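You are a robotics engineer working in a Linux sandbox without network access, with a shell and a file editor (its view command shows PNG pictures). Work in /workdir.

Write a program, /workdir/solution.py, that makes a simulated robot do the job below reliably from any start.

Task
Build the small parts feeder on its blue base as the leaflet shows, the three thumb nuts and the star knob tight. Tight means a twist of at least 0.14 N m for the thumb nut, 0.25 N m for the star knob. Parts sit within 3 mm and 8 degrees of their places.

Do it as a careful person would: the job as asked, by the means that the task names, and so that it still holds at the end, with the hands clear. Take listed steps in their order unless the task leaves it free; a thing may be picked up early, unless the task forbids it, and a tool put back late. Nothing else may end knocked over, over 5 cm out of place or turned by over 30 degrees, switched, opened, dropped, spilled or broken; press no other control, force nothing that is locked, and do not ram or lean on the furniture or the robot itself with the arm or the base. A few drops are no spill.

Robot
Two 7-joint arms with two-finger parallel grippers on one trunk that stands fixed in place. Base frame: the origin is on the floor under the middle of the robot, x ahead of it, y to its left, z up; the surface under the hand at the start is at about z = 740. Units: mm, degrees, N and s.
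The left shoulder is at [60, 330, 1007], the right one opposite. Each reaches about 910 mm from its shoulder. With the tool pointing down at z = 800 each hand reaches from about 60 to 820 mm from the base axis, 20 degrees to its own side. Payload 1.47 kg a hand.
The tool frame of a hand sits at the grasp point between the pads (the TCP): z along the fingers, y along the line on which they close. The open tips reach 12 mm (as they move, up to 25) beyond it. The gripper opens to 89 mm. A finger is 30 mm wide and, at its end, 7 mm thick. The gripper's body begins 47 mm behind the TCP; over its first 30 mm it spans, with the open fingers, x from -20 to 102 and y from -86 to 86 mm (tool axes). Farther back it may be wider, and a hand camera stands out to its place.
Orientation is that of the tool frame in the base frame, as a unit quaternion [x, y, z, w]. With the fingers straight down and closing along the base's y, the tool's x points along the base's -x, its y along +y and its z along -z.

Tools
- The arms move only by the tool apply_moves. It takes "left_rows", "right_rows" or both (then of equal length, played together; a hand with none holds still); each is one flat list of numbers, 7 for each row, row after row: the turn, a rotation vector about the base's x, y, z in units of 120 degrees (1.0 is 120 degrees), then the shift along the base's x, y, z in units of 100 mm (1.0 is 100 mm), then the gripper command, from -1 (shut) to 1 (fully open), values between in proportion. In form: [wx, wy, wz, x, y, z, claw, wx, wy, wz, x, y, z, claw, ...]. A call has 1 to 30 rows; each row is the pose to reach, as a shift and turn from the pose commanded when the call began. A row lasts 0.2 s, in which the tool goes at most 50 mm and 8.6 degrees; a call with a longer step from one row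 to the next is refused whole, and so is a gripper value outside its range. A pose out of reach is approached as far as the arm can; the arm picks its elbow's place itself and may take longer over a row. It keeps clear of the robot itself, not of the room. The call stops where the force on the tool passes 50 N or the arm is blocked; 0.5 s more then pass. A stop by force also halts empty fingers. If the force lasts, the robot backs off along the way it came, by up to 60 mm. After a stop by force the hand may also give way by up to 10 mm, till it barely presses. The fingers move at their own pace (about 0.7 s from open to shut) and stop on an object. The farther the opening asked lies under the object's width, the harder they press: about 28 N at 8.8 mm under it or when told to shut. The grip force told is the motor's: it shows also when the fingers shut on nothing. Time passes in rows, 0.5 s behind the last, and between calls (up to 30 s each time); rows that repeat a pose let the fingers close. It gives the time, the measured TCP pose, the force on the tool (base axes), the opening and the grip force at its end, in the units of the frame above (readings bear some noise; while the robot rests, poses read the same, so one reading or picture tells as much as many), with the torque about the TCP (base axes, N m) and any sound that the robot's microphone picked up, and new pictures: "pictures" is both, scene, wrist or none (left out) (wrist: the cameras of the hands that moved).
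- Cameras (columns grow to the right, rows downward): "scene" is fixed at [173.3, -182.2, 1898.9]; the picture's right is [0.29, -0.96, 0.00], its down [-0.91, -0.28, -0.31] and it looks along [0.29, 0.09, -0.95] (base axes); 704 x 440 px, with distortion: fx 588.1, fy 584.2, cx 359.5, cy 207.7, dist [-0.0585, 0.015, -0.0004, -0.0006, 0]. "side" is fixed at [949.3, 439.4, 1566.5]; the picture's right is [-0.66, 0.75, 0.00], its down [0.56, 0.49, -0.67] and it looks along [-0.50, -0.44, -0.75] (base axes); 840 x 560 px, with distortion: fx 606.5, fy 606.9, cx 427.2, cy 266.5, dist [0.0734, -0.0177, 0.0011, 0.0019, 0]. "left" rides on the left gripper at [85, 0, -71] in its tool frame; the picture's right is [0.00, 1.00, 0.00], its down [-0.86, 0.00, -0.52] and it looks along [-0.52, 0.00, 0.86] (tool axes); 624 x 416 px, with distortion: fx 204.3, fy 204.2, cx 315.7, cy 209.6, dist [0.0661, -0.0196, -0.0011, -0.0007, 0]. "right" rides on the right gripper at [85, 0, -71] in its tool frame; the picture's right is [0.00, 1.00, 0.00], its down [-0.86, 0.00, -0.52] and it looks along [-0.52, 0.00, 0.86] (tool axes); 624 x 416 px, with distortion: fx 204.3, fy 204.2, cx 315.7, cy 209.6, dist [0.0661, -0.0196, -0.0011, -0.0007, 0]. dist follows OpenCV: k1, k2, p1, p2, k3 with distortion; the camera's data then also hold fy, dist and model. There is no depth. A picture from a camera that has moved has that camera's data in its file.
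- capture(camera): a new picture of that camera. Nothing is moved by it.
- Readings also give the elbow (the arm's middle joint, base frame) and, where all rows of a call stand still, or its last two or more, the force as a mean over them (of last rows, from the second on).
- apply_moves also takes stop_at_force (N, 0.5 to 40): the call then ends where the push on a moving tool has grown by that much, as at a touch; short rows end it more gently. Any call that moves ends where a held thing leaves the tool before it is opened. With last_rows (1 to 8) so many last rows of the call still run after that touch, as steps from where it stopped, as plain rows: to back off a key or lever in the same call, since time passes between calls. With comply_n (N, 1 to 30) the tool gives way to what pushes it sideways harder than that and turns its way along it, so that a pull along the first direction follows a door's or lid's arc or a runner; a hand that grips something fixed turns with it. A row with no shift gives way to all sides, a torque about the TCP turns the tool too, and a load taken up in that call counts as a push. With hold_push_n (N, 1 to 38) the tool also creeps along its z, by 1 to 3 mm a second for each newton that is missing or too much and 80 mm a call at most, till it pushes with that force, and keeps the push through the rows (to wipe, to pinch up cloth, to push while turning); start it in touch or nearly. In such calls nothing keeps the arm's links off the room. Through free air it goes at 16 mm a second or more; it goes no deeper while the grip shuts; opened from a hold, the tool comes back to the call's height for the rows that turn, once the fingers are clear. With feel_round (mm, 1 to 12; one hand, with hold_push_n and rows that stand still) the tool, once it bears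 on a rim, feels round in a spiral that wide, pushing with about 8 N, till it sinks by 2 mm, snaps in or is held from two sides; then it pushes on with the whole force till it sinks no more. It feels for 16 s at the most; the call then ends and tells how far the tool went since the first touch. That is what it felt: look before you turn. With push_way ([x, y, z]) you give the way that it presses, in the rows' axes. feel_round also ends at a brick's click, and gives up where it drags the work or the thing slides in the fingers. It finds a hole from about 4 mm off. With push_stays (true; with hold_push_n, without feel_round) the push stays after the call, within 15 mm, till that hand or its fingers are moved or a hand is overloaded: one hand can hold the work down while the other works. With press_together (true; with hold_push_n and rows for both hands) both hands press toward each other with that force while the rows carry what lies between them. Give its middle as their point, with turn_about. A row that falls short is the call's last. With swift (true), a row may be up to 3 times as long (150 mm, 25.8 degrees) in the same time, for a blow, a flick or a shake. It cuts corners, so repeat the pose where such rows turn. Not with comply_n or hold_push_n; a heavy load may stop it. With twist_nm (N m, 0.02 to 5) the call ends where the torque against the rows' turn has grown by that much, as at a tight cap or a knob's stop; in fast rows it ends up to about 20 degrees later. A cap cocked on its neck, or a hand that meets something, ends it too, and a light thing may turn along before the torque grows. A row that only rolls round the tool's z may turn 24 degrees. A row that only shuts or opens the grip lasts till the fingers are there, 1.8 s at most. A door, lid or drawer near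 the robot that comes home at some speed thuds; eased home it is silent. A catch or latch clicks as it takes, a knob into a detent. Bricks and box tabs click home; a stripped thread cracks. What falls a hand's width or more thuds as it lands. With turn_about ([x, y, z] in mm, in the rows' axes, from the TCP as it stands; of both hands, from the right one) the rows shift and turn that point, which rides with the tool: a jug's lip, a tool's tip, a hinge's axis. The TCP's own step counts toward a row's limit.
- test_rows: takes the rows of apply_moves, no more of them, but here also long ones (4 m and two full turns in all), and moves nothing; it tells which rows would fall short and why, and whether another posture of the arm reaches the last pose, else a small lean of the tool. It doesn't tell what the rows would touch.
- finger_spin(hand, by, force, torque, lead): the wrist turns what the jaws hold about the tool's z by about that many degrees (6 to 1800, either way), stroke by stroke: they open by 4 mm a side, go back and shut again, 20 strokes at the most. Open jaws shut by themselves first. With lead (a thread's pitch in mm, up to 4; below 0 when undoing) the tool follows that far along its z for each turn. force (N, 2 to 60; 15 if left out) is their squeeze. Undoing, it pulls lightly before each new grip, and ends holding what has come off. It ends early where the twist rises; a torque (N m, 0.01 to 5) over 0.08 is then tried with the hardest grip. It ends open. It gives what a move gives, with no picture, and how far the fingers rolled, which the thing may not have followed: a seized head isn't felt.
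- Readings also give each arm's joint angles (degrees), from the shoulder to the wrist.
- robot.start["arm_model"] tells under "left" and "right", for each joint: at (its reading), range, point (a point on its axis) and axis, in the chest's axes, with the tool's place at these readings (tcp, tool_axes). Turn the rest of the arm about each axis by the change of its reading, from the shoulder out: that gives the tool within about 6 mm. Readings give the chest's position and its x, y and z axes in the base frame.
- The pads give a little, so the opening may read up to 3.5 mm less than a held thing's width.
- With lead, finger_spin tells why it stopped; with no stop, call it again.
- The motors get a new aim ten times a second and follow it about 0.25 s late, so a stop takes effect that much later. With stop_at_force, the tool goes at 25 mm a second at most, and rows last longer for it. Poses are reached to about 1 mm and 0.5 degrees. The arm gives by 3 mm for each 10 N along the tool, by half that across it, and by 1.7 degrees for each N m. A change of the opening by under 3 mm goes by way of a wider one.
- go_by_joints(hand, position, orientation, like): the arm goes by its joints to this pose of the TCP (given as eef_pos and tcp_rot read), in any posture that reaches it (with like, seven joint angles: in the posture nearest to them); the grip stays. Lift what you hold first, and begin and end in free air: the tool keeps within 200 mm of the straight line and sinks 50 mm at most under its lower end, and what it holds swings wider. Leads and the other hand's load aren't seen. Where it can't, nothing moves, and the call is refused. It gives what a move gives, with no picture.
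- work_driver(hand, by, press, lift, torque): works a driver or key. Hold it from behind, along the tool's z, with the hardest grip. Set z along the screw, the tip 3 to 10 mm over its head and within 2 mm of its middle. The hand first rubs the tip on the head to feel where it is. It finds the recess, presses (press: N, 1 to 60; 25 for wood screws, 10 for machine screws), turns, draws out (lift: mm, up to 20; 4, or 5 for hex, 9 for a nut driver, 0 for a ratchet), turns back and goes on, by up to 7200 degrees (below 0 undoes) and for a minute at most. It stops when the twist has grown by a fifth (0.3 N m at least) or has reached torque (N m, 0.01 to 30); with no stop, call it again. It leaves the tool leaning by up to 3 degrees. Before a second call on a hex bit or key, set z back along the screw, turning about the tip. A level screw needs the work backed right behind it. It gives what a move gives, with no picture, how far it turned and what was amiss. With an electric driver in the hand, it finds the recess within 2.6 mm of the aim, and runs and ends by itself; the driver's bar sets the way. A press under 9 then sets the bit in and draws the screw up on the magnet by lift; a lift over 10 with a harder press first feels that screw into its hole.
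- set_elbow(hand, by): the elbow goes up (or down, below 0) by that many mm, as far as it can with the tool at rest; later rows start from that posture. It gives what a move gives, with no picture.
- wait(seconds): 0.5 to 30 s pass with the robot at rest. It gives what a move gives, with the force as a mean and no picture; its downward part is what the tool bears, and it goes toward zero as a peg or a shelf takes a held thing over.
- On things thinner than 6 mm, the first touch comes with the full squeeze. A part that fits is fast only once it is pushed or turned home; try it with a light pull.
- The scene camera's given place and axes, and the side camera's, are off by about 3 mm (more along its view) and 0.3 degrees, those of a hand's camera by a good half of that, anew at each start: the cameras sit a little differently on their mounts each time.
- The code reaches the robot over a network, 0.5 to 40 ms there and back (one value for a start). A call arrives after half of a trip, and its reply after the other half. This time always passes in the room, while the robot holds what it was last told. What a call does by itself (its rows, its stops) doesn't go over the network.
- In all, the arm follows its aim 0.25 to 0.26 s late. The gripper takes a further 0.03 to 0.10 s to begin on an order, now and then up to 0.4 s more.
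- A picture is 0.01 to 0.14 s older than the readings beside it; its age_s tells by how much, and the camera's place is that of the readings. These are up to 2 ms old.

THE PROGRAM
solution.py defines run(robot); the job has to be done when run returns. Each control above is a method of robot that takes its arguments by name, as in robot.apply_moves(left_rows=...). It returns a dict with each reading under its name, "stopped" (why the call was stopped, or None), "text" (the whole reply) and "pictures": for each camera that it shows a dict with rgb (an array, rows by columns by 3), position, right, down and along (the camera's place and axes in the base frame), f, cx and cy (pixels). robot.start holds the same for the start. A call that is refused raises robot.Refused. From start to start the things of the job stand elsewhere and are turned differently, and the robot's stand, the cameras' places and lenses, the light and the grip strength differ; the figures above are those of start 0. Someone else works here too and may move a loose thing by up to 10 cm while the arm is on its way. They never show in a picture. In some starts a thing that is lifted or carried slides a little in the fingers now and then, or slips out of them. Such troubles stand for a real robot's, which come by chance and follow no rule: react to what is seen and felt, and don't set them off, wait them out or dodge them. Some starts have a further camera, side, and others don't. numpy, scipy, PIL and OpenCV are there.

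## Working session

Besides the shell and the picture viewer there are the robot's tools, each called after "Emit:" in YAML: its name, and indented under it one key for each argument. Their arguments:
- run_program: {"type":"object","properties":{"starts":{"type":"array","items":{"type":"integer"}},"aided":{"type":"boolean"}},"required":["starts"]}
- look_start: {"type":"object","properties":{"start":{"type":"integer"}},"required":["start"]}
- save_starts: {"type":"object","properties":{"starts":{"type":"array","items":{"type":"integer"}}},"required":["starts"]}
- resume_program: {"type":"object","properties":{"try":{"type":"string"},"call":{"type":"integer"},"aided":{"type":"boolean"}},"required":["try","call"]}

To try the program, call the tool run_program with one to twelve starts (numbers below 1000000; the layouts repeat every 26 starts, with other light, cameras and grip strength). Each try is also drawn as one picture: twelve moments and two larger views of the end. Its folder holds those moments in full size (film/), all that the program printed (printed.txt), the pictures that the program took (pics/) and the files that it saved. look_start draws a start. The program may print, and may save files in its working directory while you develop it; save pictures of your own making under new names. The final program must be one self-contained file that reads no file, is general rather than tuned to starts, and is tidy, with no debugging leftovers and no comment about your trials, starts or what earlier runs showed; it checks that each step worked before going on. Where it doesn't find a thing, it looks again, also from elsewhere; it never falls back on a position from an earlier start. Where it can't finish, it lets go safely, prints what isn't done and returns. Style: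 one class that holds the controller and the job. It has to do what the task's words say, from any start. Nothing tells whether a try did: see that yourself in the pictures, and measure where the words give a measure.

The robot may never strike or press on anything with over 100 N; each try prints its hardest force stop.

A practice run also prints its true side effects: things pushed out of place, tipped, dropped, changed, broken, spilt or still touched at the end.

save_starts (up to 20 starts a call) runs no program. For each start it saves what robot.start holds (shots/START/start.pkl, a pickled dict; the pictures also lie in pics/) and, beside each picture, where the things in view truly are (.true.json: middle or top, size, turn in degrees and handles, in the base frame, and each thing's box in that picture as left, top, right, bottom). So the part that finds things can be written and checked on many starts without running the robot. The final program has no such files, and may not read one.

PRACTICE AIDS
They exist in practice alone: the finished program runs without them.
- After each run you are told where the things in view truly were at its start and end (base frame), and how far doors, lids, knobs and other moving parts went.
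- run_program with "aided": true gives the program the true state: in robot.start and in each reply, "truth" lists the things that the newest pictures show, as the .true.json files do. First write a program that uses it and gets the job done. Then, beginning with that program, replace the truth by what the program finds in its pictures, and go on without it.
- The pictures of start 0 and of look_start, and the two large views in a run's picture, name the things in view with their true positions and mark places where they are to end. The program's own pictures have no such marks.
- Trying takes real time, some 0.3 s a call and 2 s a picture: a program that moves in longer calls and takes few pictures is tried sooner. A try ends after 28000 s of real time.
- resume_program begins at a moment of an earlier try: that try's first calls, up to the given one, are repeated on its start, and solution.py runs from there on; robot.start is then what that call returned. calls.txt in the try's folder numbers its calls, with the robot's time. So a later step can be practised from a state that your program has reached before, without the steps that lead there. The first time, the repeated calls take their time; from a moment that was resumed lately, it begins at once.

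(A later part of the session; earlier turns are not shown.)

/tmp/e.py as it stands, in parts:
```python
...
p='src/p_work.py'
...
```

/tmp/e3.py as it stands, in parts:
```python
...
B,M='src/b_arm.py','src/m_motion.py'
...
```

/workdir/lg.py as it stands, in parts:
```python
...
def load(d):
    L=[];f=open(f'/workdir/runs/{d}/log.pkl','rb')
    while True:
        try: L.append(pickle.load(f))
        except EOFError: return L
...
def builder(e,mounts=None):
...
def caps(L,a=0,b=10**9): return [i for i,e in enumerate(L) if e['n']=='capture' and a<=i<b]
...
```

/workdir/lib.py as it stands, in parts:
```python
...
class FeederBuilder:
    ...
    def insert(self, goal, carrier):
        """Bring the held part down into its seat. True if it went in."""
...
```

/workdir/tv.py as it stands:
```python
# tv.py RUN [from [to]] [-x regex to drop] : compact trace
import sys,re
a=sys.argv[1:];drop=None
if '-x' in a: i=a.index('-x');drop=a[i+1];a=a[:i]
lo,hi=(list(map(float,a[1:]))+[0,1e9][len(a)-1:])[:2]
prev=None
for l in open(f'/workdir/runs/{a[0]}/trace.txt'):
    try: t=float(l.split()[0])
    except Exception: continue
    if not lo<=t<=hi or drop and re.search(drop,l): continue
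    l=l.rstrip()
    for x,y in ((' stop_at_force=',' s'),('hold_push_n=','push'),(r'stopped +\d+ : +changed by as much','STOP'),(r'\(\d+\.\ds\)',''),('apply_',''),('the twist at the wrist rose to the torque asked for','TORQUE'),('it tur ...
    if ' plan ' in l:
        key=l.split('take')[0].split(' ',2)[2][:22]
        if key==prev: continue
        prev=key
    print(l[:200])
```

View /workdir/runs/019_start71/film.png

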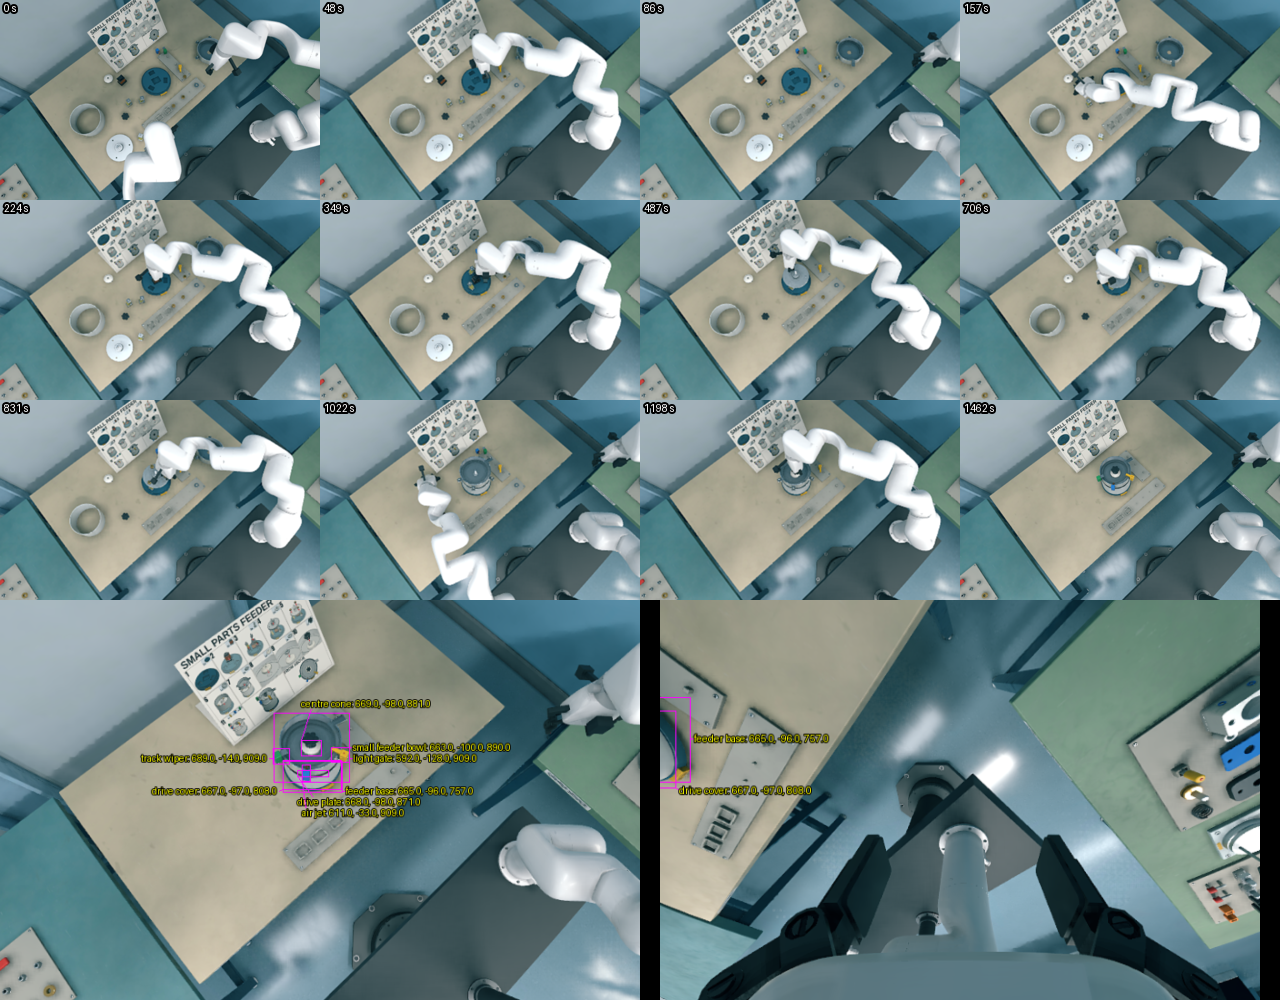

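```bash
cd /workdir && export OMP_NUM_THREADS=1 OPENBLAS_NUM_THREADS=1 && grep -h "seated star\|inspect star" runs/01[589]_*/trace.txt | cut -c1-150; python3 tv.py 019_start54 690 1330 -x "hold_push|twist|sight|spot|audit" | cut -c1-210
```

```text
 1243.9 #826 inspect star knob right 2v q0.98[316.9 300.4 740.0 y-1.1 t0.0]  (3.6s)
 1361.9 #890 seated star knob True q0.69 off[ -0.4  -0.7   0.9   0.2   0.1 -17.7]  ==== (0.0s)
 1336.6 #828 inspect star knob left 2v q0.94[431.2 61.1 740.0 y13.8 t0.0]  (3.7s)
 1464.4 #891 seated star knob True q0.73 off[  0.4   0.3   0.2  -0.1  -0.  -19.3]  ==== (0.0s)
  126.3 #79 inspect star knob left 3v q0.87[336.3 193.6 740.0 y36.0 t0.0]  (2.7s)
 1257.3 #819 inspect star knob left 2v q0.77[336.0 193.4 740.0 y35.4 t0.0]  (3.3s)
 1384.5 #880 seated star knob True q0.27 off[  0.5  -1.1   1.1   0.2   0.1 -13.3]  ==== (0.0s)
 1179.5 #785 inspect star knob left 2v q1.00[374.0 97.2 740.0 y-96.1 t0.0]  (3.8s)
 1294.6 #846 seated star knob True q0.44 off[-0.8 -0.5 -0.9 -0.3 -0.4 -6.3]  ==== (0.0s)
 2095.0 #1248 inspect star knob left 2v q0.71[375.7 140.6 740.0 y102.9 t0.0] truth d[-0.3 -0.4 -0.3] y-47.0 t0 (3.0s)
 2131.0 #1274 inspect star knob right 3v q0.53[460.2 -80.6 901.4 y-28.7 t0.1] truth d[ 0.2  0.3 -1. ] y-59.0 t0 (3.0s)
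 2138.3 #1280 inspect star knob right 2v q0.25LOST[460.2 -80.6 901.4 y-28.7 t0.1] truth d[ 0.2  0.3 -1. ] y-59.0 t0 (2.2s)
 2151.1 #1289 inspect star knob right 3v q-0.87LOST[284.5 -97.5 883.9 y168.3 t127.7] truth d[-163.9  -16.5  -42. ] y-59.0 t0 (2.1s)
 2162.1 #1299 inspect star knob right 3v q-0.99LOST[367.1 -7.3 927.3 y157.6 t136.6] truth d[-82.8  73.7  -0.3] y-59.0 t0 (2.4s)
 2171.0 #1308 inspect star knob right 3v q-0.62LOST[330.7 -109.5 943.8 y-161.2 t127.5] truth d[-117.7  -28.6   17.9] y-59.0 t0 (1.8s)
 2179.6 #1317 inspect star knob right 3v q-1.06LOST[353.5 31.8 858.5 y-167.6 t39.1] truth d[-115.8  112.8  -47.1] y-59.0 t0 (1.7s)
 2194.1 #1328 inspect star knob right 3v q-0.82LOST[290.3 -183.5 867.3 y178.7 t140.9] truth d[-160.5 -102.5  -61. ] y-59.0 t0 (2.4s)
 2205.3 #1338 inspect star knob right 3v q0.18LOST[465.6 -90.3 888.0 y92.9 t12.6] truth d[  4.4  -6.3 -14.7] y-59.0 t0 (2.8s)
 2259.1 #1375 inspect star knob right 3v q-0.58LOST[284.7 -254.2 891.5 y171.7 t134.3] truth d[-164.8 -173.2  -35.7] y-59.0 t0 (2.2s)
 2278.6 #1386 inspect star knob left 3v q-0.26LOST[200.2 65.1 774.4 y175.6 t128.4] truth d[-248.3  146.1 -151.7] y-59.0 t0 (6.4s)
 2290.5 #1395 inspect star knob left 3v q-0.36LOST[201.3 -24.3 774.3 y-162.6 t128.4] truth d[-247.2   56.7 -151.8] y-59.0 t0 (4.9s)
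 2314.2 #1408 inspect star knob right 3v q-0.20LOST[200.8 -51.3 774.1 y-155.0 t128.5] truth d[-247.8   29.7 -152.1] y-59.0 t0 (7.0s)
 2324.7 #1417 inspect star knob right 3v q0.04LOST[200.9 -119.2 774.4 y164.6 t128.4] truth d[-247.6  -38.2 -151.8] y-59.0 t0 (3.9s)
 2339.4 #1426 inspect star knob right 3v q0.02LOST[200.8 -173.7 774.4 y170.9 t128.5] truth d[-247.7  -92.7 -151.7] y-59.0 t0 (4.4s)
 2363.2 #1438 inspect star knob left 3v q-0.04LOST[199.4 136.4 774.0 y-155.0 t128.4] truth d[-249.1  217.4 -152.1] y-59.0 t0 (6.2s)
 2391.5 #1450 inspect star knob right 3v q-0.40LOST[200.8 -144.5 774.1 y-157.8 t128.3] truth d[-247.7  -63.5 -151.9] y-59.0 t0 (10.9s)
 2404.1 #1460 inspect star knob right 3v q-0.43LOST[202.4 -210.2 774.4 y179.1 t128.5] truth d[-246.1 -129.2 -151.7] y-59.0 t0 (3.5s)
 2416.1 #1470 inspect star knob right 3v q0.64[459.8 -80.6 901.3 y31.7 t0.1] truth d[-0.2  0.4 -1. ] y-59.0 t0 (2.2s)
 1765.3 #1076 inspect star knob left 2v q0.80[391.9 72.7 740.0 y52.9 t0.0]  (3.5s)
 1802.6 #1103 inspect star knob left 3v q-0.38LOST[436.6 -2.5 892.9 y49.1 t0.5]  (3.2s)
 1819.2 #1113 inspect star knob right 3v q-0.65LOST[342.3 -124.7 888.6 y-166.9 t43.4]  (2.3s)
 1832.3 #1123 inspect star knob left 3v q-0.68LOST[261.7 90.8 910.6 y168.0 t119.8]  (2.2s)
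 1840.6 #1132 inspect star knob left 3v q-0.13LOST[259.0 150.8 894.5 y168.3 t117.8]  (2.0s)
 1853.3 #1142 inspect star knob right 3v q-0.62LOST[315.3 -177.1 938.8 y-93.9 t148.2]  (2.2s)
 1870.0 #1152 inspect star knob left 3v q-0.36LOST[299.9 56.3 782.8 y22.2 t0.0]  (4.1s)
 1930.9 #1191 inspect star knob right 3v q-0.23LOST[200.0 -46.6 773.9 y-154.9 t127.9] truth d[ -75.4 -128.8   -4.1] y-18.0 t86 (9.6s)
 1955.0 #1202 inspect star knob left 3v q-0.51LOST[202.9 145.2 777.6 y166.9 t128.1] truth d[-72.5  63.2  -0.5] y-18.0 t86 (7.3s)
 1966.0 #1211 inspect star knob left 3v q0.43[290.1 85.5 744.2 y-3.4 t0.0] truth d[  3.1   3.5 -10.1] y-18.0 t86 (3.9s)
 1974.3 #1217 inspect star knob left 2v q0.33LOST[290.1 85.5 744.2 y-3.4 t0.0] truth d[  3.1   3.5 -10.1] y-18.0 t86 (2.8s)
 1998.8 #1229 inspect star knob right 3v q-0.49LOST[399.3 -56.8 880.5 y-11.3 t152.3] truth d[ 105.6 -137.8   98.5] y-18.0 t86 (5.5s)
 2010.3 #1239 inspect star knob right 3v q-0.86LOST[334.1 -31.9 913.0 y-8.1 t156.7] truth d[  41.6 -112.3  130.6] y-18.0 t86 (2.4s)
 2031.6 #1250 inspect star knob right 3v q-0.89LOST[391.7 -35.2 887.8 y-28.6 t152.0] truth d[  98.4 -114.3  105.9] y-18.0 t86 (4.7s)
 2041.2 #1260 inspect star knob right 3v q-0.46LOST[313.6 -24.3 927.4 y-34.4 t152.9] truth d[  20.1 -104.7  145.3] y-18.0 t86 (2.5s)
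 2050.8 #1269 inspect star knob right 3v q-0.88LOST[373.3 -40.9 895.3 y20.2 t152.6] truth d[  79.7 -121.4  113.3] y-18.0 t86 (3.6s)
 2067.1 #1280 inspect star knob left 3v q0.47[292.3 90.2 752.4 y-104.1 t27.4] truth d[ 2.2  2.2 -3.6] y-18.0 t86 (4.6s)
 2170.6 #1354 inspect star knob left 3v q0.97[283.8 69.2 766.1 y93.1 t81.8] truth d[-0.8 -1.  -0.9] y-29.0 t82 (4.0s)
 2212.4 #1383 inspect star knob right 2v q0.97[443.1 141.8 740.0 y-60.5 t0.0] truth d[ 0.1 -0.1 -0.3] y150.0 t0 (3.1s)
 2334.2 #1447 seated star knob True q0.72 off[ -0.4  -0.    0.3   0.2   0.  -18.1] truth d[ 0.4 -0.4 -0.3] y94.0 t0 ==== (0.0s)
 1352.4 #997 inspect star knob left 2v q0.97[529.1 123.3 740.0 y46.3 t0.0]  (0.9s)
 1466.2 #1058 seated star knob True q0.84 off[ -0.6   0.2   0.3   0.1   0.  -21.3]  ==== (0.0s)
 1768.3 #1346 inspect star knob left 2v q0.82[375.2 140.5 740.0 y-136.5 t0.0] truth d[-0.8 -0.5 -0.3] y-47.0 t0 (0.7s)
 1890.2 #1407 seated star knob False q0.42 off[ -1.1  -1.3  -2.4   0.   -0.  -14.4]  (0.0s)
 1895.2 #1413 inspect star knob left 2v q0.86[459.9 -79.9 892.3 y-56.9 t0.1] truth d[-0.1  0.1 -1.1] y-27.0 t0 (0.6s)
 1895.2 #1413 seated star knob True q0.86 off[ -0.4  -0.1  -0.8  -0.   -0.1 -26.2] truth d[-0.1  0.1 -0.3] y-27.0 t0 ==== (0.0s)
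 1043.8 #789 inspect star knob right 2v q0.95[497.8 144.5 740.0 y-31.7 t0.0]  (1.4s)
 1165.4 #853 seated star knob True q0.49 off[  1.   -1.4   0.3  -0.1   0.  -10.5]  ==== (0.0s)
 1053.9 #762 inspect star knob left 2v q0.72[391.8 72.7 740.0 y-127.1 t0.0]  (1.0s)
 1169.9 #825 seated star knob True q0.43 off[-1.5  0.3  0.7  0.1 -0.  -6.7]  ==== (0.0s)
 1235.0 #859 inspect star knob left 2v q0.88[364.1 365.1 740.0 y-140.2 t0.0]  (0.8s)
 1350.5 #919 seated star knob True q0.64 off[ -0.6   0.8   1.2   0.   -0.  -19.8]  ==== (0.0s)
 1166.3 #772 inspect star knob left 2v q0.97[397.3 153.0 740.0 y53.4 t0.0]  (0.8s)
 1285.8 #834 seated star knob True q0.78 off[ -0.3  -0.2  -1.1   0.    0.1 -10.2]  ==== (0.0s)
 1140.7 #767 inspect star knob right 2v q1.08[624.0 169.1 740.0 y-136.9 t0.0]  (0.8s)
 1177.4 #794 inspect star knob right 2v q1.06[652.2 -467.7 740.0 y-120.0 t0.0]  (0.7s)
 1293.2 #855 seated star knob True q0.72 off[  0.1  -0.8  -0.9   0.    0.1 -17.8]  ==== (0.0s)
 1156.7 #825 inspect star knob right 2v q0.97[504.6 160.5 740.0 y8.4 t0.0]  (0.8s)
 1187.3 #852 inspect star knob right 2v q-1.10LOST[504.6 160.5 740.0 y8.4 t0.0]  (0.9s)
 1204.0 #865 inspect star knob left 3v q1.01[476.5 113.8 740.0 y11.7 t0.0]  (1.3s)
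 1329.8 #929 seated star knob True q0.69 off[ -0.9   0.8   1.1   0.1   0.1 -20.7]  ==== (0.0s)
695 #517 inspect nut left 3v q1.84[226.8 -189.1 754.8 y-104.3 t180.0] truth d[-0.2 -0.1 -0.6] y-120.0 t180 
695 #517 plan nut REST right c36.8 w19 take[230.4 -174.9 767.0 y-104.3 t120.0] o24 leave[383.0 -402.9 770.9 y-30.0 t165.0] o33 goal[376.1 -398.9 753.5 y-30.0 t105.0] 
716 #529 pick nut True o19.0 g27.8 F[-0.1 -0.4 -0.8] held d[-0.3 -0.5 0.2] t180/180 
716 #529 REFUSED go_by_joints it found no way there; nothing moved
718 #530 REFUSED go_by_joints it found no way there; nothing moved
720 #531 REFUSED go_by_joints it found no way there; nothing moved
722 #532 travel FAILED [382.9 -402.9 878.2 y-30.0 t165.0] 
722 #532 set_down False 
728 #540 s3 [230.3 -174.9 768.3] F [-0.1 -0.3 1.5] o 19.0 STOP held d[-0.4 -0.2 0.4] t180/179
733 #543 set_down True 
749 #553 inspect nut right 3v q1.31[226.6 -188.9 754.8 y7.8 t180.0] truth d[-0.4 0.1 -0.6] y-118.0 t180 
765 #566 pick nut True o19.1 g28.2 F[0.4 0.1 -0.3] held d[0.5 -0.1 0.4] t180/180 
779 #577 set_down True 
779 #577 plan nut REST right c8.0 w19 take[362.8 -398.9 769.5 y0.2 t164.9] o33 leave[383.8 -394.4 769.3 y-149.8 t180.0] o33 goal[376.1 -398.9 750.0 y-59.8 t90.0] 
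791 #586 inspect nut right 3v q1.51[380.3 -398.7 749.5 y-179.6 t90.0] truth d[-0.1 0.2 -0.5] y-90.0 t90 
791 #586 plan nut REST right c7.2 w19 take[371.3 -398.8 768.8 y-179.6 t180.0] o33 leave[368.3 -403.5 769.3 y-149.6 t180.0] o33 goal[376.1 -398.9 750.0 y30.3 t90.0] 
802 #595 pick nut True o19.3 g27.8 F[-0.4 0.4 -0.9] held d[0.3 0.5 -0.1] t90/90 
808 #602 s3 [368.1 -404.2 768.4] F [-0.3 0.3 0.7] o 19.3 STOP held d[1 0 -0.7] t90/90
813 #605 set_down True 
813 #605 plan nut REST right c11.9 w19 take[357.5 -410.4 769.4 y30.3 t120.0] o33 leave[376.1 -412.7 770.1 y-90.0 t165.0] o33 goal[376.1 -398.9 743.7 y-90.0 t15.0] 
822 #614 inspect nut right 3v q1.06[377.8 -403.4 749.5 y-148.3 t90.0] truth d[0.5 -0.2 -0.5] y-60.0 t90 
839 #627 pick nut True o19.5 g28.2 F[-0.5 0.4 -0.2] held d[0.2 0.2 0.1] t90/90 
841 #628 REFUSED go_by_joints it found no way there; nothing moved
843 #629 REFUSED go_by_joints it found no way there; nothing moved
845 #630 travel FAILED [376.1 -412.9 888.8 y-90.0 t165.0] 
845 #630 set_down False 
851 #635 lose nut[379.0 -404.0 751.3 y-158.9 t90.3] 
854 #638 travel FAILED [357.5 -435.1 905.0 y31.0 t180.0] 
868 #649 inspect nut right 3v q-0.98LOST[379.0 -404.0 751.3 y-158.9 t90.3] truth d[20.7 20.2 3.3] y63.0 t180 
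879 #658 inspect nut right 3v q1.23[352.1 -428.2 754.8 y20.7 t180.0] truth d[0.1 -0.3 -0.6] y63.0 t180 
879 #658 plan nut REST right c33.2 w19 take[338.4 -433.4 767.0 y20.7 t120.0] o33 leave[380.0 -405.8 770.9 y-60.0 t165.0] o33 goal[376.1 -398.9 753.5 y-60.0 t105.0] 
889 #667 inspect nut right 3v q1.41[352.1 -428.6 754.8 y140.5 t180.0] truth d[0.1 -0.5 -0.6] y63.0 t180 
905 #677 pick nut True o19.3 g27.6 F[-0.3 -0.4 -0.1] held d[0.2 0.4 0.2] t180/180 
918 #688 set_down True 
918 #688 plan nut REST right c7.7 w19 take[369.8 -387.8 769.5 y120.0 t164.9] o33 leave[371.6 -406.7 769.2 y-120.0 t180.0] o33 goal[376.1 -398.9 749.9 y-30.0 t90.0] 
930 #697 inspect nut right 3v q1.16[378.2 -403.4 749.5 y-61.7 t90.0] truth d[-0.2 0.2 -0.5] y-151.0 t90 
930 #697 plan nut REST left c14.5 w19 take[367.8 -384.0 769.7 y-61.7 t120.0] o33 leave[596.1 -35.1 770.1 y90.0 t165.0] o33 goal[596.1 -48.9 743.7 y90.0 t15.0] 
946 #709 pick nut True o19.2 g28.1 F[0.2 -0.7 -1.0] held d[0.3 -0.3 -0.3] t90/90 
946 #710 go_by_ [367.1 -384.9 909.1] F [0.9 -0.1 -0.9] o 18.9 heard: thud held d[4.9 6.6 99.7] t90/164
947 #711 go_by_ [379.7 -380.7 908.8] F [1.2 0.3 0.2] o 0.0 stopped : the held thing left the tool held d[26.5 33.6 140.2] t89/180
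949 #711 lose nut[389.2 -399.8 750.1 y16.6 t88.8] 
967 #725 inspect nut right 3v q-1.09LOST[389.2 -399.8 750.1 y16.6 t88.8] truth d[26.5 33.6 2.2] y75.0 t180 
976 #734 inspect nut right 3v q1.81[358.7 -426.7 754.8 y-126.8 t180.0] truth d[-0.4 0.4 -0.6] y75.0 t180 
976 #734 plan nut REST right c32.5 w19 take[367.4 -414.9 767.0 y-126.7 t120.0] o33 leave[380.0 -405.8 770.9 y-60.0 t165.0] o33 goal[376.1 -398.9 753.5 y-60.0 t105.0] 
985 #743 inspect nut right 3v q1.41[359.2 -426.7 754.8 y-126.8 t180.0] truth d[0.2 0.3 -0.6] y75.0 t180 
1002 #755 pick nut True o19.2 g27.4 F[-0.5 -0.4 -0.9] held d[-0.1 -0.3 -0.5] t180/180 
1015 #767 set_down True 
1015 #767 plan nut REST right c13.9 w19 take[363.9 -377.7 767.1 y-59.8 t119.9] o33 leave[382.8 -410.6 771.4 y-60.0 t150.0] o33 goal[376.1 -398.9 747.3 y120.0 t15.0] 
1024 #776 inspect nut right 3v q1.24[379.4 -402.0 749.5 y-61.2 t90.0] truth d[0.8 0.5 -0.5] y-150.0 t90 
1024 #776 plan nut REST left c14.5 w19 take[368.8 -382.8 769.7 y-61.2 t120.0] o33 leave[596.1 -35.1 770.1 y90.0 t165.0] o33 goal[596.1 -48.9 743.7 y90.0 t15.0] 
1039 #787 [368.1 -382.6 884.5] F [0.4 -0.3 0.5] o 16.6 heard: thud held d[-23 67.9 94.8] t90/157
1040 #787 pick nut True o16.6 g2.1 F[0.4 -0.3 0.5] held d[-23 67.9 94.8] t90/157 
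1040 #788 go_by_ [368.0 -383.7 901.9] F [0.2 0.0 0.8] o 0.4 stopped : the held thing left the tool held d[-16 164.7 131.3] t90/90
1041 #788 lose nut[378.4 -402.8 749.3 y156.7 t90.1] 
1059 #802 inspect nut right 3v q-1.08LOST[378.4 -402.8 749.3 y156.7 t90.1] truth d[-12 174.7 -0.7] y-113.0 t90 
1067 #811 inspect nut right 3v q-0.38LOST[381.8 -562.1 771.3 y160.1 t90.0] truth d[1.7 6.2 21.3] y-113.0 t90 
1106 #850 inspect nut right 3v q1.22[379.4 -568.2 749.5 y-19.1 t90.0] truth d[-0.6 0.3 -0.5] y-113.0 t90 
1106 #850 plan nut REST right c12.0 w19 take[400.1 -575.4 769.7 y160.9 t120.0] o33 leave[383.0 -410.9 770.1 y-60.0 t165.0] o33 goal[376.1 -398.9 743.7 y-60.0 t15.0] 
1118 #860 inspect nut right 3v q1.34[379.4 -568.1 749.5 y-18.5 t90.0] truth d[-0.6 0.5 -0.5] y-113.0 t90 
1130 #870 lose nut[379.1 -568.3 749.8 y99.9 t89.9] 
1144 #882 inspect nut right 3v q-1.14LOST[379.1 -568.3 749.8 y99.9 t89.9] truth d[-67.9 -80.7 -0.2] y-76.0 t90 
1153 #891 inspect nut right 3v q1.05[458.5 -495.9 743.8 y-56.3 t43.0] truth d[1.8 -1.7 -0.8] y-76.0 t90 
1153 #891 plan nut REST right c9.4 w19 take[449.4 -482.2 770.1 y123.7 t178.0] o24 leave[373.1 -404.0 770.9 y60.0 t135.0] o33 goal[376.1 -398.9 740.5 y-120.0 t0.0] 
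1161 #900 inspect nut right 3v q1.24[447.2 -492.3 749.5 y15.5 t90.0] truth d[0.3 -0.4 -0.5] y-76.0 t90 
1161 #900 plan nut REST right c5.3 w19 take[455.9 -489.9 768.8 y15.5 t180.0] o33 leave[384.7 -396.5 769.3 y15.5 t180.0] o33 goal[376.1 -398.9 750.0 y-173.1 t90.0] 
1174 #910 pick nut True o19.6 g27.5 F[-0.8 -0.6 -0.1] held d[-0.1 -0.2 0 ] t90/90 
1185 #921 set_down True 
1185 #921 plan nut REST right c11.8 w19 take[397.2 -393.1 769.9 y-164.2 t120.0] o33 leave[383.0 -410.9 770.1 y-60.0 t165.0] o33 goal[376.1 -398.9 743.7 y-60.0 t15.0] 
1196 #930 inspect nut right 3v q1.13[377.2 -400.3 749.5 y18.3 t90.0] truth d[0.3 0 -0.5] y-73.0 t90 
1215 #943 pick nut False o32.7 g0.1 F[-0.6 0.1 0.2] 
1226 #953 inspect nut right 3v q-1.07LOST[377.2 -400.3 749.5 y18.3 t90.0] truth d[8.3 54 -0.5] y-140.0 t90 
1236 #962 inspect nut right 3v q1.39[380.4 -457.6 749.5 y129.6 t90.0] truth d[-0.3 0.1 -0.5] y-140.0 t90 
1243 #964 travel FAILED [360.7 -433.8 877.4 y129.6 t150.0] 
1243 #964 pick nut False o88.5 g0.1 F[-0.6 0.3 0.3] 
1243 #964 plan nut REST left c15.6 w19 take[366.4 -440.7 769.7 y-50.4 t120.0] o33 leave[596.1 -35.1 770.1 y90.0 t165.0] o33 goal[596.1 -48.9 743.7 y90.0 t15.0] 
1263 #975 inspect nut left 3v q1.40[380.6 -457.5 749.5 y-49.6 t90.0] truth d[-0.2 0.2 -0.5] y-140.0 t90 
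1263 #975 plan nut REST left c14.8 w19 take[366.3 -440.8 769.7 y-49.6 t120.0] o33 leave[596.1 -35.1 770.1 y90.0 t165.0] o33 goal[596.1 -48.9 743.7 y90.0 t15.0] 
1281 #988 pick nut True o19.0 g27.8 F[-0.9 -0.5 -0.4] held d[-0.2 0.3 -0.4] t90/90 
1281 #988 REFUSED go_by_joints it found no way there; nothing moved
1284 #990 REFUSED go_by_joints it found no way there; nothing moved
1286 #991 REFUSED go_by_joints it found no way there; nothing moved
1288 #992 travel FAILED [596.1 -35.5 888.4 y90.0 t165.0] 
1288 #992 set_down False 
1300 #1003 set_down True 
1300 #1003 plan nut REST left c15.0 w19 take[366.1 -440.4 769.4 y-49.7 t119.9] o33 leave[393.0 53.0 770.1 y60.0 t165.0] o33 goal[386.1 41.1 743.7 y60.0 t15.0] 
1310 #1012 inspect nut left 3v q1.38[380.6 -456.7 749.5 y129.0 t90.0] truth d[-0.1 0.1 -0.5] y-140.0 t90 
1322 #1021 pick nut True o19.4 g27.9 F[0.0 -0.5 -0.8] held d[-0.2 0.9 -0.4] t90/90 
```

```bash
cd /workdir && export OMP_NUM_THREADS=1 OPENBLAS_NUM_THREADS=1 && sed -n '527,534p' runs/019_start54/calls.txt | cut -c1-250; cat > /tmp/a4.py <<'E'
import sys,re; sys.path.insert(0,'/workdir')
from lg import *
out=[]
for s in (52,69,74,54,55,61,62):
    run=f'019_start{s}';L=load(run);T=open(f'/workdir/runs/{run}/trace.txt').read().split('\n');last=-9
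    for n,l in enumerate(T):
        if 'REFUSED' in l:
            i=int(l.split()[1][1:])
            if i-last>3:
                c=caps(L,0,i)[-1];b=builder(L[c]);r=L[i-1]['r'] if L[i-1]['n']!='capture' else L[i-2]['r']
                k=L[i]['k'];h=k.get('hand') or ('left' if 'left_rows' in k else 'right')
                f=next((x for x in T[n:n+5] if 'FAILED' in x),'').split('FAILED')[-1][:42]
                print(s,i,h,np.round(r[h+'_joint angles']),np.round(r[h+'_eef_pos']),'->',f)
            last=i
    for i,e in enumerate(L):
        if e['n']=='go_by_joints':
            h=e['k']['hand'];p=next(x for x in L[i-1::-1] if x['n']!='capture') if i else None
            if p: out.append((h,p['r'][h+'_joint angles'],e['k']['like'],e['r'][h+'_joint angles'],e['r']['t']-p['r']['t']))
    del L
pickle.dump(out,open('/tmp/legs.pkl','wb'))
A=np.array([o[2] for o in out]);B=np.array([o[3] for o in out]);d=np.abs(A-B).max(1)
print(len(out),'dev>10',(d>10).sum(),'>25',(d>25).sum(),'max q0',np.sort(B[:,0])[-8:],'q3',np.sort(B[:,3])[-8:])
for i in np.argsort(-d)[:14]: print(out[i][0],np.round(out[i][1]),A[i].round(),B[i].round(),round(out[i][4],1))
E
python3 /tmp/a4.py
```

```text
527 713.3 s apply_moves
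528 714.6 s apply_moves
529 716.0 s apply_moves
530 718.1 s apply_moves
531 720.1 s apply_moves
532 722.0 s apply_moves
533 723.0 s apply_moves
534 724.0 s go_by_joints
52 655 left [   3.   10.   24.  140. -104.  -58.   36.] [234. -34. 962.] ->  [387.7 -128.9 891.9 y180.0 t165.0] (0.3s)
52 1113 right [ -34.   20.   15.  119.   64.   70. -135.] [ 571. -312.  904.] ->  [534.2 -496.2 883.9 y-120.0 t135.0] (0.2s
52 1148 right [ -22.   22.    1.  118.   68.   73. -139.] [ 570. -312.  884.] ->  [547.1 -492.0 883.8 y-90.0 t135.0] (0.3s)
52 1184 right [ -31.   20.   10.  116.   64.   75. -135.] [ 570. -315.  916.] -> 
69 404 right [-79. -46.  22. 134.  15.  89. -18.] [ 250. -520. 1070.] ->  [224.9 115.7 999.3 y172.9 t180.0] (0.2s)
74 547 right [  9.  54.  -4.  50. -20.  94. -51.] [ 683. -350.  886.] ->  [657.5 -361.1 889.8 y-30.0 t135.0] (0.2s)
54 529 right [ -15.   53.   82.  125.  -36.  119. -154.] [ 230. -175.  881.] ->  [382.9 -402.9 878.2 y-30.0 t165.0] (0.6s)
54 628 right [ -64.  -13.    7.  160. -110.  -45.   78.] [ 366. -415.  908.] ->  [376.1 -412.9 888.8 y-90.0 t165.0] (0.7s)
54 988 left [ 62.  57.  12.  64. -96.  21.  97.] [ 366. -441.  884.] ->  [596.1 -35.5 888.4 y90.0 t165.0] (0.3s)
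54 1461 left [ 51.  14.  20. 116.  -6.  52. -89.] [ 237. -148.  882.] ->  [224.4 -252.8 869.3 y13.8 t180.0] (0.1s)
54 1470 left [ 59.  44.  14.  68. -11.  69. -45.] [ 310. -282.  881.] ->  [221.2 -254.2 869.3 y16.2 t180.0] (0.1s)
55 541 right [  45.   -3.    4.  135.    2.   50. -138.] [332. -17. 883.] -> 
61 363 right [ 52.  -7.  12. 139.   2.  47. -95.] [229.  31. 882.] ->  [247.2 198.2 882.1 y158.7 t180.0] (0.0s)
62 479 right [-76. -87.  59. 161.  59.  96.  68.] [ 297. -358.  882.] ->  [242.3 -202.7 882.1 y-172.6 t180.0] (0.0s
62 483 right [-30. -91.  48. 164.  50. 102. 110.] [ 225. -217.  906.] -> 
62 493 right [ -69.   34.   79.  134.  -17.  103. -154.] [ 244. -309.  881.] ->  [402.8 -382.8 889.3 y-30.0 t165.0] (0.8s)
62 518 right [  40.  -34.    1.  160.    0.   54. -102.] [ 270. -149.  891.] ->  [244.2 -282.9 878.0 y-119.8 t120.0] (0.2s
62 532 left [ -4.   3.  78. 107.  -3.  73. -90.] [ 204. -129. 1022.] ->  [227.9 -203.4 882.1 y-165.2 t180.0] (0.3s
62 1032 left [ 52. -22.   0. 151.  -4.  31. -36.] [312.   6. 938.] ->  [235.9 -308.7 903.8 y-120.4 t180.0] (0.1s
1849 dev>10 40 >25 5 max q0 [65.  65.1 65.2 65.6 66.8 67.1 68.6 70.3] q3 [163.3 163.6 163.7 163.8 163.9 163.9 164.4 171.5]
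left [ 69.  46.   7.  90.  39. -20. -36.] [ 32.  33.  -2.  87.  17.  54. 111.] [ 67.  46.   8.  89.  40. -18. -33.] 1.1
left [ 42.   6.  22. 108.  -7.  56.  21.] [ 58.   1. -25. 115.  13.  58. -63.] [ 24.   1.  10. 115.  12.  58. -62.] 2.4
left [ 44.  -8.  18. 129.   3.  58. -50.] [ 51.  12.  -8. 108.   2.  60.  72.] [ 46.   6.   2. 114.   2.  60.  38.] 2.5
left [-12.  -6.   3. 136.   7.  29. -14.] [ 62.   1. -38. 127. -15.  33.  36.] [ 35.   1. -10. 127. -16.  33.  37.] 2.3
left [-12.  -6.   3. 136.   8.  29. -15.] [ 62.   1. -38. 127. -15.  33.  36.] [ 37.   1. -13. 127. -16.  34.  36.] 2.4
right [-11.  -6.   2. 136.   8.  29. -15.] [ 62.   1. -38. 127. -15.  33.  36.] [ 39.   1. -14. 127. -16.  33.  37.] 2.2
right [-12.  -6.   3. 136.   7.  29. -14.] [ 62.   1. -38. 127. -15.  33.  36.] [ 40.   1. -15. 127. -16.  33.  37.] 2.2
right [-33.  -4.  11. 150. -82. -17. -74.] [ -63.   -1.   50.  133.   51.   47. -159.] [ -41.   -1.   28.  133.   51.   47. -158.] 5.3
right [45. 16. -6. 94.  2. 70. 93.] [-61.  -1.  76. 111.   1.  69.  96.] [-41.  -0.  57. 111.   0.  69.  97.] 3.2
right [ 18.  10.  -0. 118.   0.  52. -12.] [-22.  -1.  30. 132.  41.  56. -90.] [ -3.  -2.  11. 132.  41.  56. -90.] 2.9
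right [   3.    4.   16.  127.   -1.   50. -144.] [ -14.    2.   33.  125.   -1.   53. -144.] [   3.    2.   16.  125.   -1.   53. -144.] 1.5
right [  46.    6.   14.  123.   -2.   51. -114.] [   4.   -1.   55.  101.    1.   80. -117.] [  21.   -1.   38.  101.    1.   80. -117.] 2.8
right [ 30.   4.   1. 121.   0.  55. -28.] [-43.   1.  73. 114.  -0.  65. -27.] [-26.   0.  56. 114.  -0.  65. -27.] 2.3
right [-11.  -7.   2. 137.   8.  29. -15.] [-58.  -1.  82. 128. -15.  33.  36.] [-41.  -0.  66. 128. -16.  33.  37.] 2.2
```

```bash
cd /workdir && sed -n '/^def likely_spots/,/^def table_span/p' src/d_search.py | head -150
```

```text
def likely_spots(model, views, area, others, count, heights=(0,)):
    """The likeliest places for a model's anchor, if it rests at one of the heights above the table."""
    anchor = anchor_of(model)
    if model.mark:
        levels = np.unique(np.add.outer(heights, range(6, 50, 8)) // 8 * 8 + 6)
        grids = np.array([grid_over(area, 3, TABLE + level) for level in levels])
        layers = [colour_layer(views, model.mark, grid) for grid in grids]
        layers = np.array([layer - cv2.blur(layer, (35, 35)).clip(0) for layer in layers])
        layers[layers > 0.02] *= distance(others, grids[layers > 0.02]) > 1
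        best = layers.max(0)
        peaks = (layers == best) & (best == cv2.dilate(best, np.ones((9, 9)))) & (best > 0.02)
        spots = grids[peaks][np.argsort(-layers[peaks])]
    else:
        step = np.clip(model.radius / 9, 4, 14)
        grid = np.vstack([grid_over(area, step, TABLE + anchor[2] + z).reshape(-1, 3) for z in heights])
        fixture = model.period is None
        poses = spread_over(attitudes(model, False)[::2] if fixture else np.eye(3)[None], anchor, grid)
        probes = placed(poses, surface_points(model, int(model.radius / 10)))
        inside = distance(others, probes.reshape(-1, 3)).reshape(len(poses), -1) < (4 if fixture else -1)
        poses = poses[inside.mean(1) < 0.15]
        seeds = distinct(model, poses, rate(model, poses, views, step * 0.4, 40 if fixture else 16), 40 + 4 * count, 2 * step)
        seeds, scores = climb(model, seeds, views, step * np.array([0.5, 0.3]), (1, 1, 0, 0, 0, fixture))
        poses = distinct(model, seeds, scores, count, model.radius / 3)
        spots = poses[:, :3, :3] @ anchor + poses[:, :3, 3]
    return spots[distance(others, spots) > -1][:count]


def best_along(model, place, views, moves, count):
    """Of a series of turns or slides, those at which the few features that tell them apart match best."""
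    edges, surface = model.edges, model.surface
    way = unit(apply(inverse(moves[0]) @ moves[1], edges[:, :3]) - edges[:, :3])
    edges = draw_evenly(edges, edges[:, 6] * (np.abs(dot(way, edges[:, 3:6])) < 0.9) * (norm(edges[:, 7:10]) == 0), 150)
    boxes = [s for s in model.solids if s.kind == "box" and s.drawn]
    surface = surface[(surface[:, 5] > 0.9) & (distance(boxes, surface[:, :3]) < 0.1)]
    samples = np.array([homogeneous(edges[:, :3], 1), homogeneous(edges[:, 3:6], 0)])
    poses, total = place @ np.array(moves), 0
    for view in views:
        scale = view.focal / norm(view.pose[:3, 3] - apply(place, model.centre))
        match = edge_match(view, *in_picture(view, poses, samples), scale * model.radius ** 0.5 / 8) + hole_match(model, view, poses)
        if len(surface) and model.period:
            bins = sample(view.bins, *project(view, placed(poses, surface[:, :3]))[:2])
            match += 0.3 * VOTES[surface[:, 7].astype(int), bins].mean(1)
        total += min(scale, 1.2) ** 2 * match
    return distinct(model, poses, total, count, 8)


def off_rest(model, place):
    """How far a pose leans from the nearest pitch at which the model can rest."""
    return min((lean(place) - pitch for pitch in model.rests), key=abs)


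def polish(model, place, views, blockers, tumbled):
    """Refine a loose thing's pose, and set it at a resting pitch if it is near one."""
    reaches = (12, 8, 6, 4) * (model.period is None) + (3, 2, 1.5, 1, 0.7)
    if tumbled:
        place = refine(model, place, views, reaches, (8, 8, 8, 15, 15, 0.01 if model.period == 0 else 15), blockers)
    if abs(off_rest(model, place)) > min(9, 200 / model.radius):
        return place
    pitch = lean(place) - off_rest(model, place)
    rotation = swing(place[:3, 2], turn(2, bearing(place[:3, 2])) @ turn(1, pitch)[:, 2]) @ place[:3, :3]
    place = frame(rotation, apply(place, model.centre)) @ pose(*-model.centre)
    leeway = (8, 8, 0.3 if model.period is None else 8, 0.3, 0.3, 0.01 if model.period == 0 and abs(rotation[2, 2]) > 0.99 else 15)
    return refine(model, place, views, reaches, leeway, blockers, pivot=frame(rotation.T, model.centre))


def floating(model, place, others):
    """How far a pose lies above the table or the broad solid that would bear it, or below that; 5 mm at the most."""
    points = apply(place, model.corners)
    low, drops = points[:, 2].min(), np.linspace(-5, 5, 41)
    feet = points[points[:, 2] < low + 1.5] - drops[:, None, None] * (0, 0, 1)
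    inside = distance([s for s in others if s.size[1] > 5], feet.reshape(-1, 3)).reshape(len(drops), -1) < 0
    borne = (inside.mean(1) > 0.25) | (low - drops < TABLE) | (drops == 5)
    return 0 if borne[0] and low > TABLE + 9 else drops[borne.argmax()]


def overlap(model, place, others):
    """The share of a model that lies inside other solids."""
    rows = draw_evenly(model.surface, model.surface[:, 6], 80)
    return (distance(others, apply(place, rows[:, :3] - rows[:, 3:6])) < 0).mean()


def doubt(model, place, others):
    """What speaks against a pose by itself: it floats, is sunk into its ground or into another thing, or leans where it could rest."""
    leaning = (abs(off_rest(model, place)) > 2) * (0.05 if len(model.rests) == 1 else 0.25)
    upside_down = 0.1 * (lean(place) > 120 and model.period > 0)
    sunk = 5 * max(overlap(model, place, others) - 0.3, 0)
    return max(abs(floating(model, place, others)) - 0.7, 0) * 1.6 / model.radius + leaning + upside_down + sunk


def placings(model, spot, step, tumbled):
    """Poses to try with a model's anchor near a spot."""
    window = np.outer((-1, 1), (1, 1)) * step * (1 + (model.radius > 35))
    poses = spread_over(attitudes(model, tumbled), anchor_of(model), spot + grid_over(window, step, 0).reshape(-1, 3))
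    poses[:, 2, 3] += (TABLE - lowest(model, poses)).clip(0)
    return poses


def scattered(model, place, count):
    """Poses in which a part may have come to lean near a pose; a third of them lie farther off."""
    random, wide = np.random.default_rng(0), np.arange(count)[:, None] % 3 == 0
    spins = Rotation.from_rotvec(random.normal(size=(count, 3)) * (13, 13, 12) * (1 + 1.5 * wide), degrees=True)
    poses = spread_over(spins.as_matrix() @ place[:3, :3], model.centre, apply(place, [model.centre]))
    poses[:, :3, 3] += random.uniform(-1, 1, (count, 3)) * (1, 1, 0.65) * (3 + 0.3 * model.radius) * (1 + 0.6 * wide)
    return poses


def candidates(model, spot, views, others, tumbled, last=None):
    """A few refined poses that match well with the model's anchor near a spot, or near its last pose."""
    anchor, step, small = anchor_of(model), np.clip(model.radius / 7, 4, 12), model.radius < 60
    if last is None:
        poses, count = placings(model, spot, step, tumbled), 3 if tumbled else 1 + len(model.rests)
        rough, samples, blurs = 0.5, 24, (0.5, 0.4, 0.3, 0.2)
    else:
        poses, count = scattered(model, last, int(500 * model.radius)), 3 if small else 12
        rough, samples, blurs = 0.33, 64, (0.42, 0.33, 0.25, 0.17, 0.12)
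    seeds = distinct(model, poses, rate(model, poses, views, step * rough, samples), 5 * count, step * 1.2)
    seeds, scores = climb(model, seeds, views, step * np.array(blurs), (1, 1, small or tumbled, tumbled, tumbled, 1), TABLE - 1)
    places = [polish(model, seed, views, others, tumbled) for seed in distinct(model, seeds, scores, count, 3)]
    if model.period is None:
        for way in ((0, 1), (1, 0)):
            slides = [pose(*np.multiply(way, length)) for length in range(-200, 200, 2)]
            places += [polish(model, best_along(model, place, views, slides, 1)[0], views, others, False) for place in places[-2:]]
    elif model.mark:
        flip = pose(*anchor, roll=180) @ pose(*-anchor)
        places += [polish(model, place @ flip, views, others, tumbled) for place in places[:2] if tumbled or len(model.rests) > 1]
    elif model.period:
        turns = [pose(yaw=angle) for angle in range(model.period)]
        places.sort(key=lambda place: -judge(model, place, views, others)[0] if tumbled else 0)
        places += [polish(model, turned, views, others, tumbled)
                   for place, count in zip(places, (3, 1)) for turned in best_along(model, place, views, turns, count)]
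    return places


def likeliest(model, places, views, others):
    """The pose that the views bear out best, and how well they agree with it."""
    ratings = np.array([judge(model, place, views, others) for place in places])
    doubts = np.array([doubt(model, place, others) for place in places])
    best = np.argmax(ratings[:, 0] - doubts * ratings[:, 1].max())
    total, shown = ratings[best]
    return places[best], total / (shown + 0.3) - doubts[best] - surrounded(model, places[best], views)


def find_at(model, spot, views, others, last=None):
    """The best pose for a model whose anchor is near a spot, and how well the pictures agree with it.
    Given its last known pose, this is tried too, and even a large part is allowed to lean."""
    views = nearest_views(views, spot, 7 if model.period is not None else 16)
    places = candidates(model, spot, views, others, False)
    if model.mark or last is not None:
        places += candidates(model, spot, views, others, True, None if model.mark else last)
    if last is not None:
```

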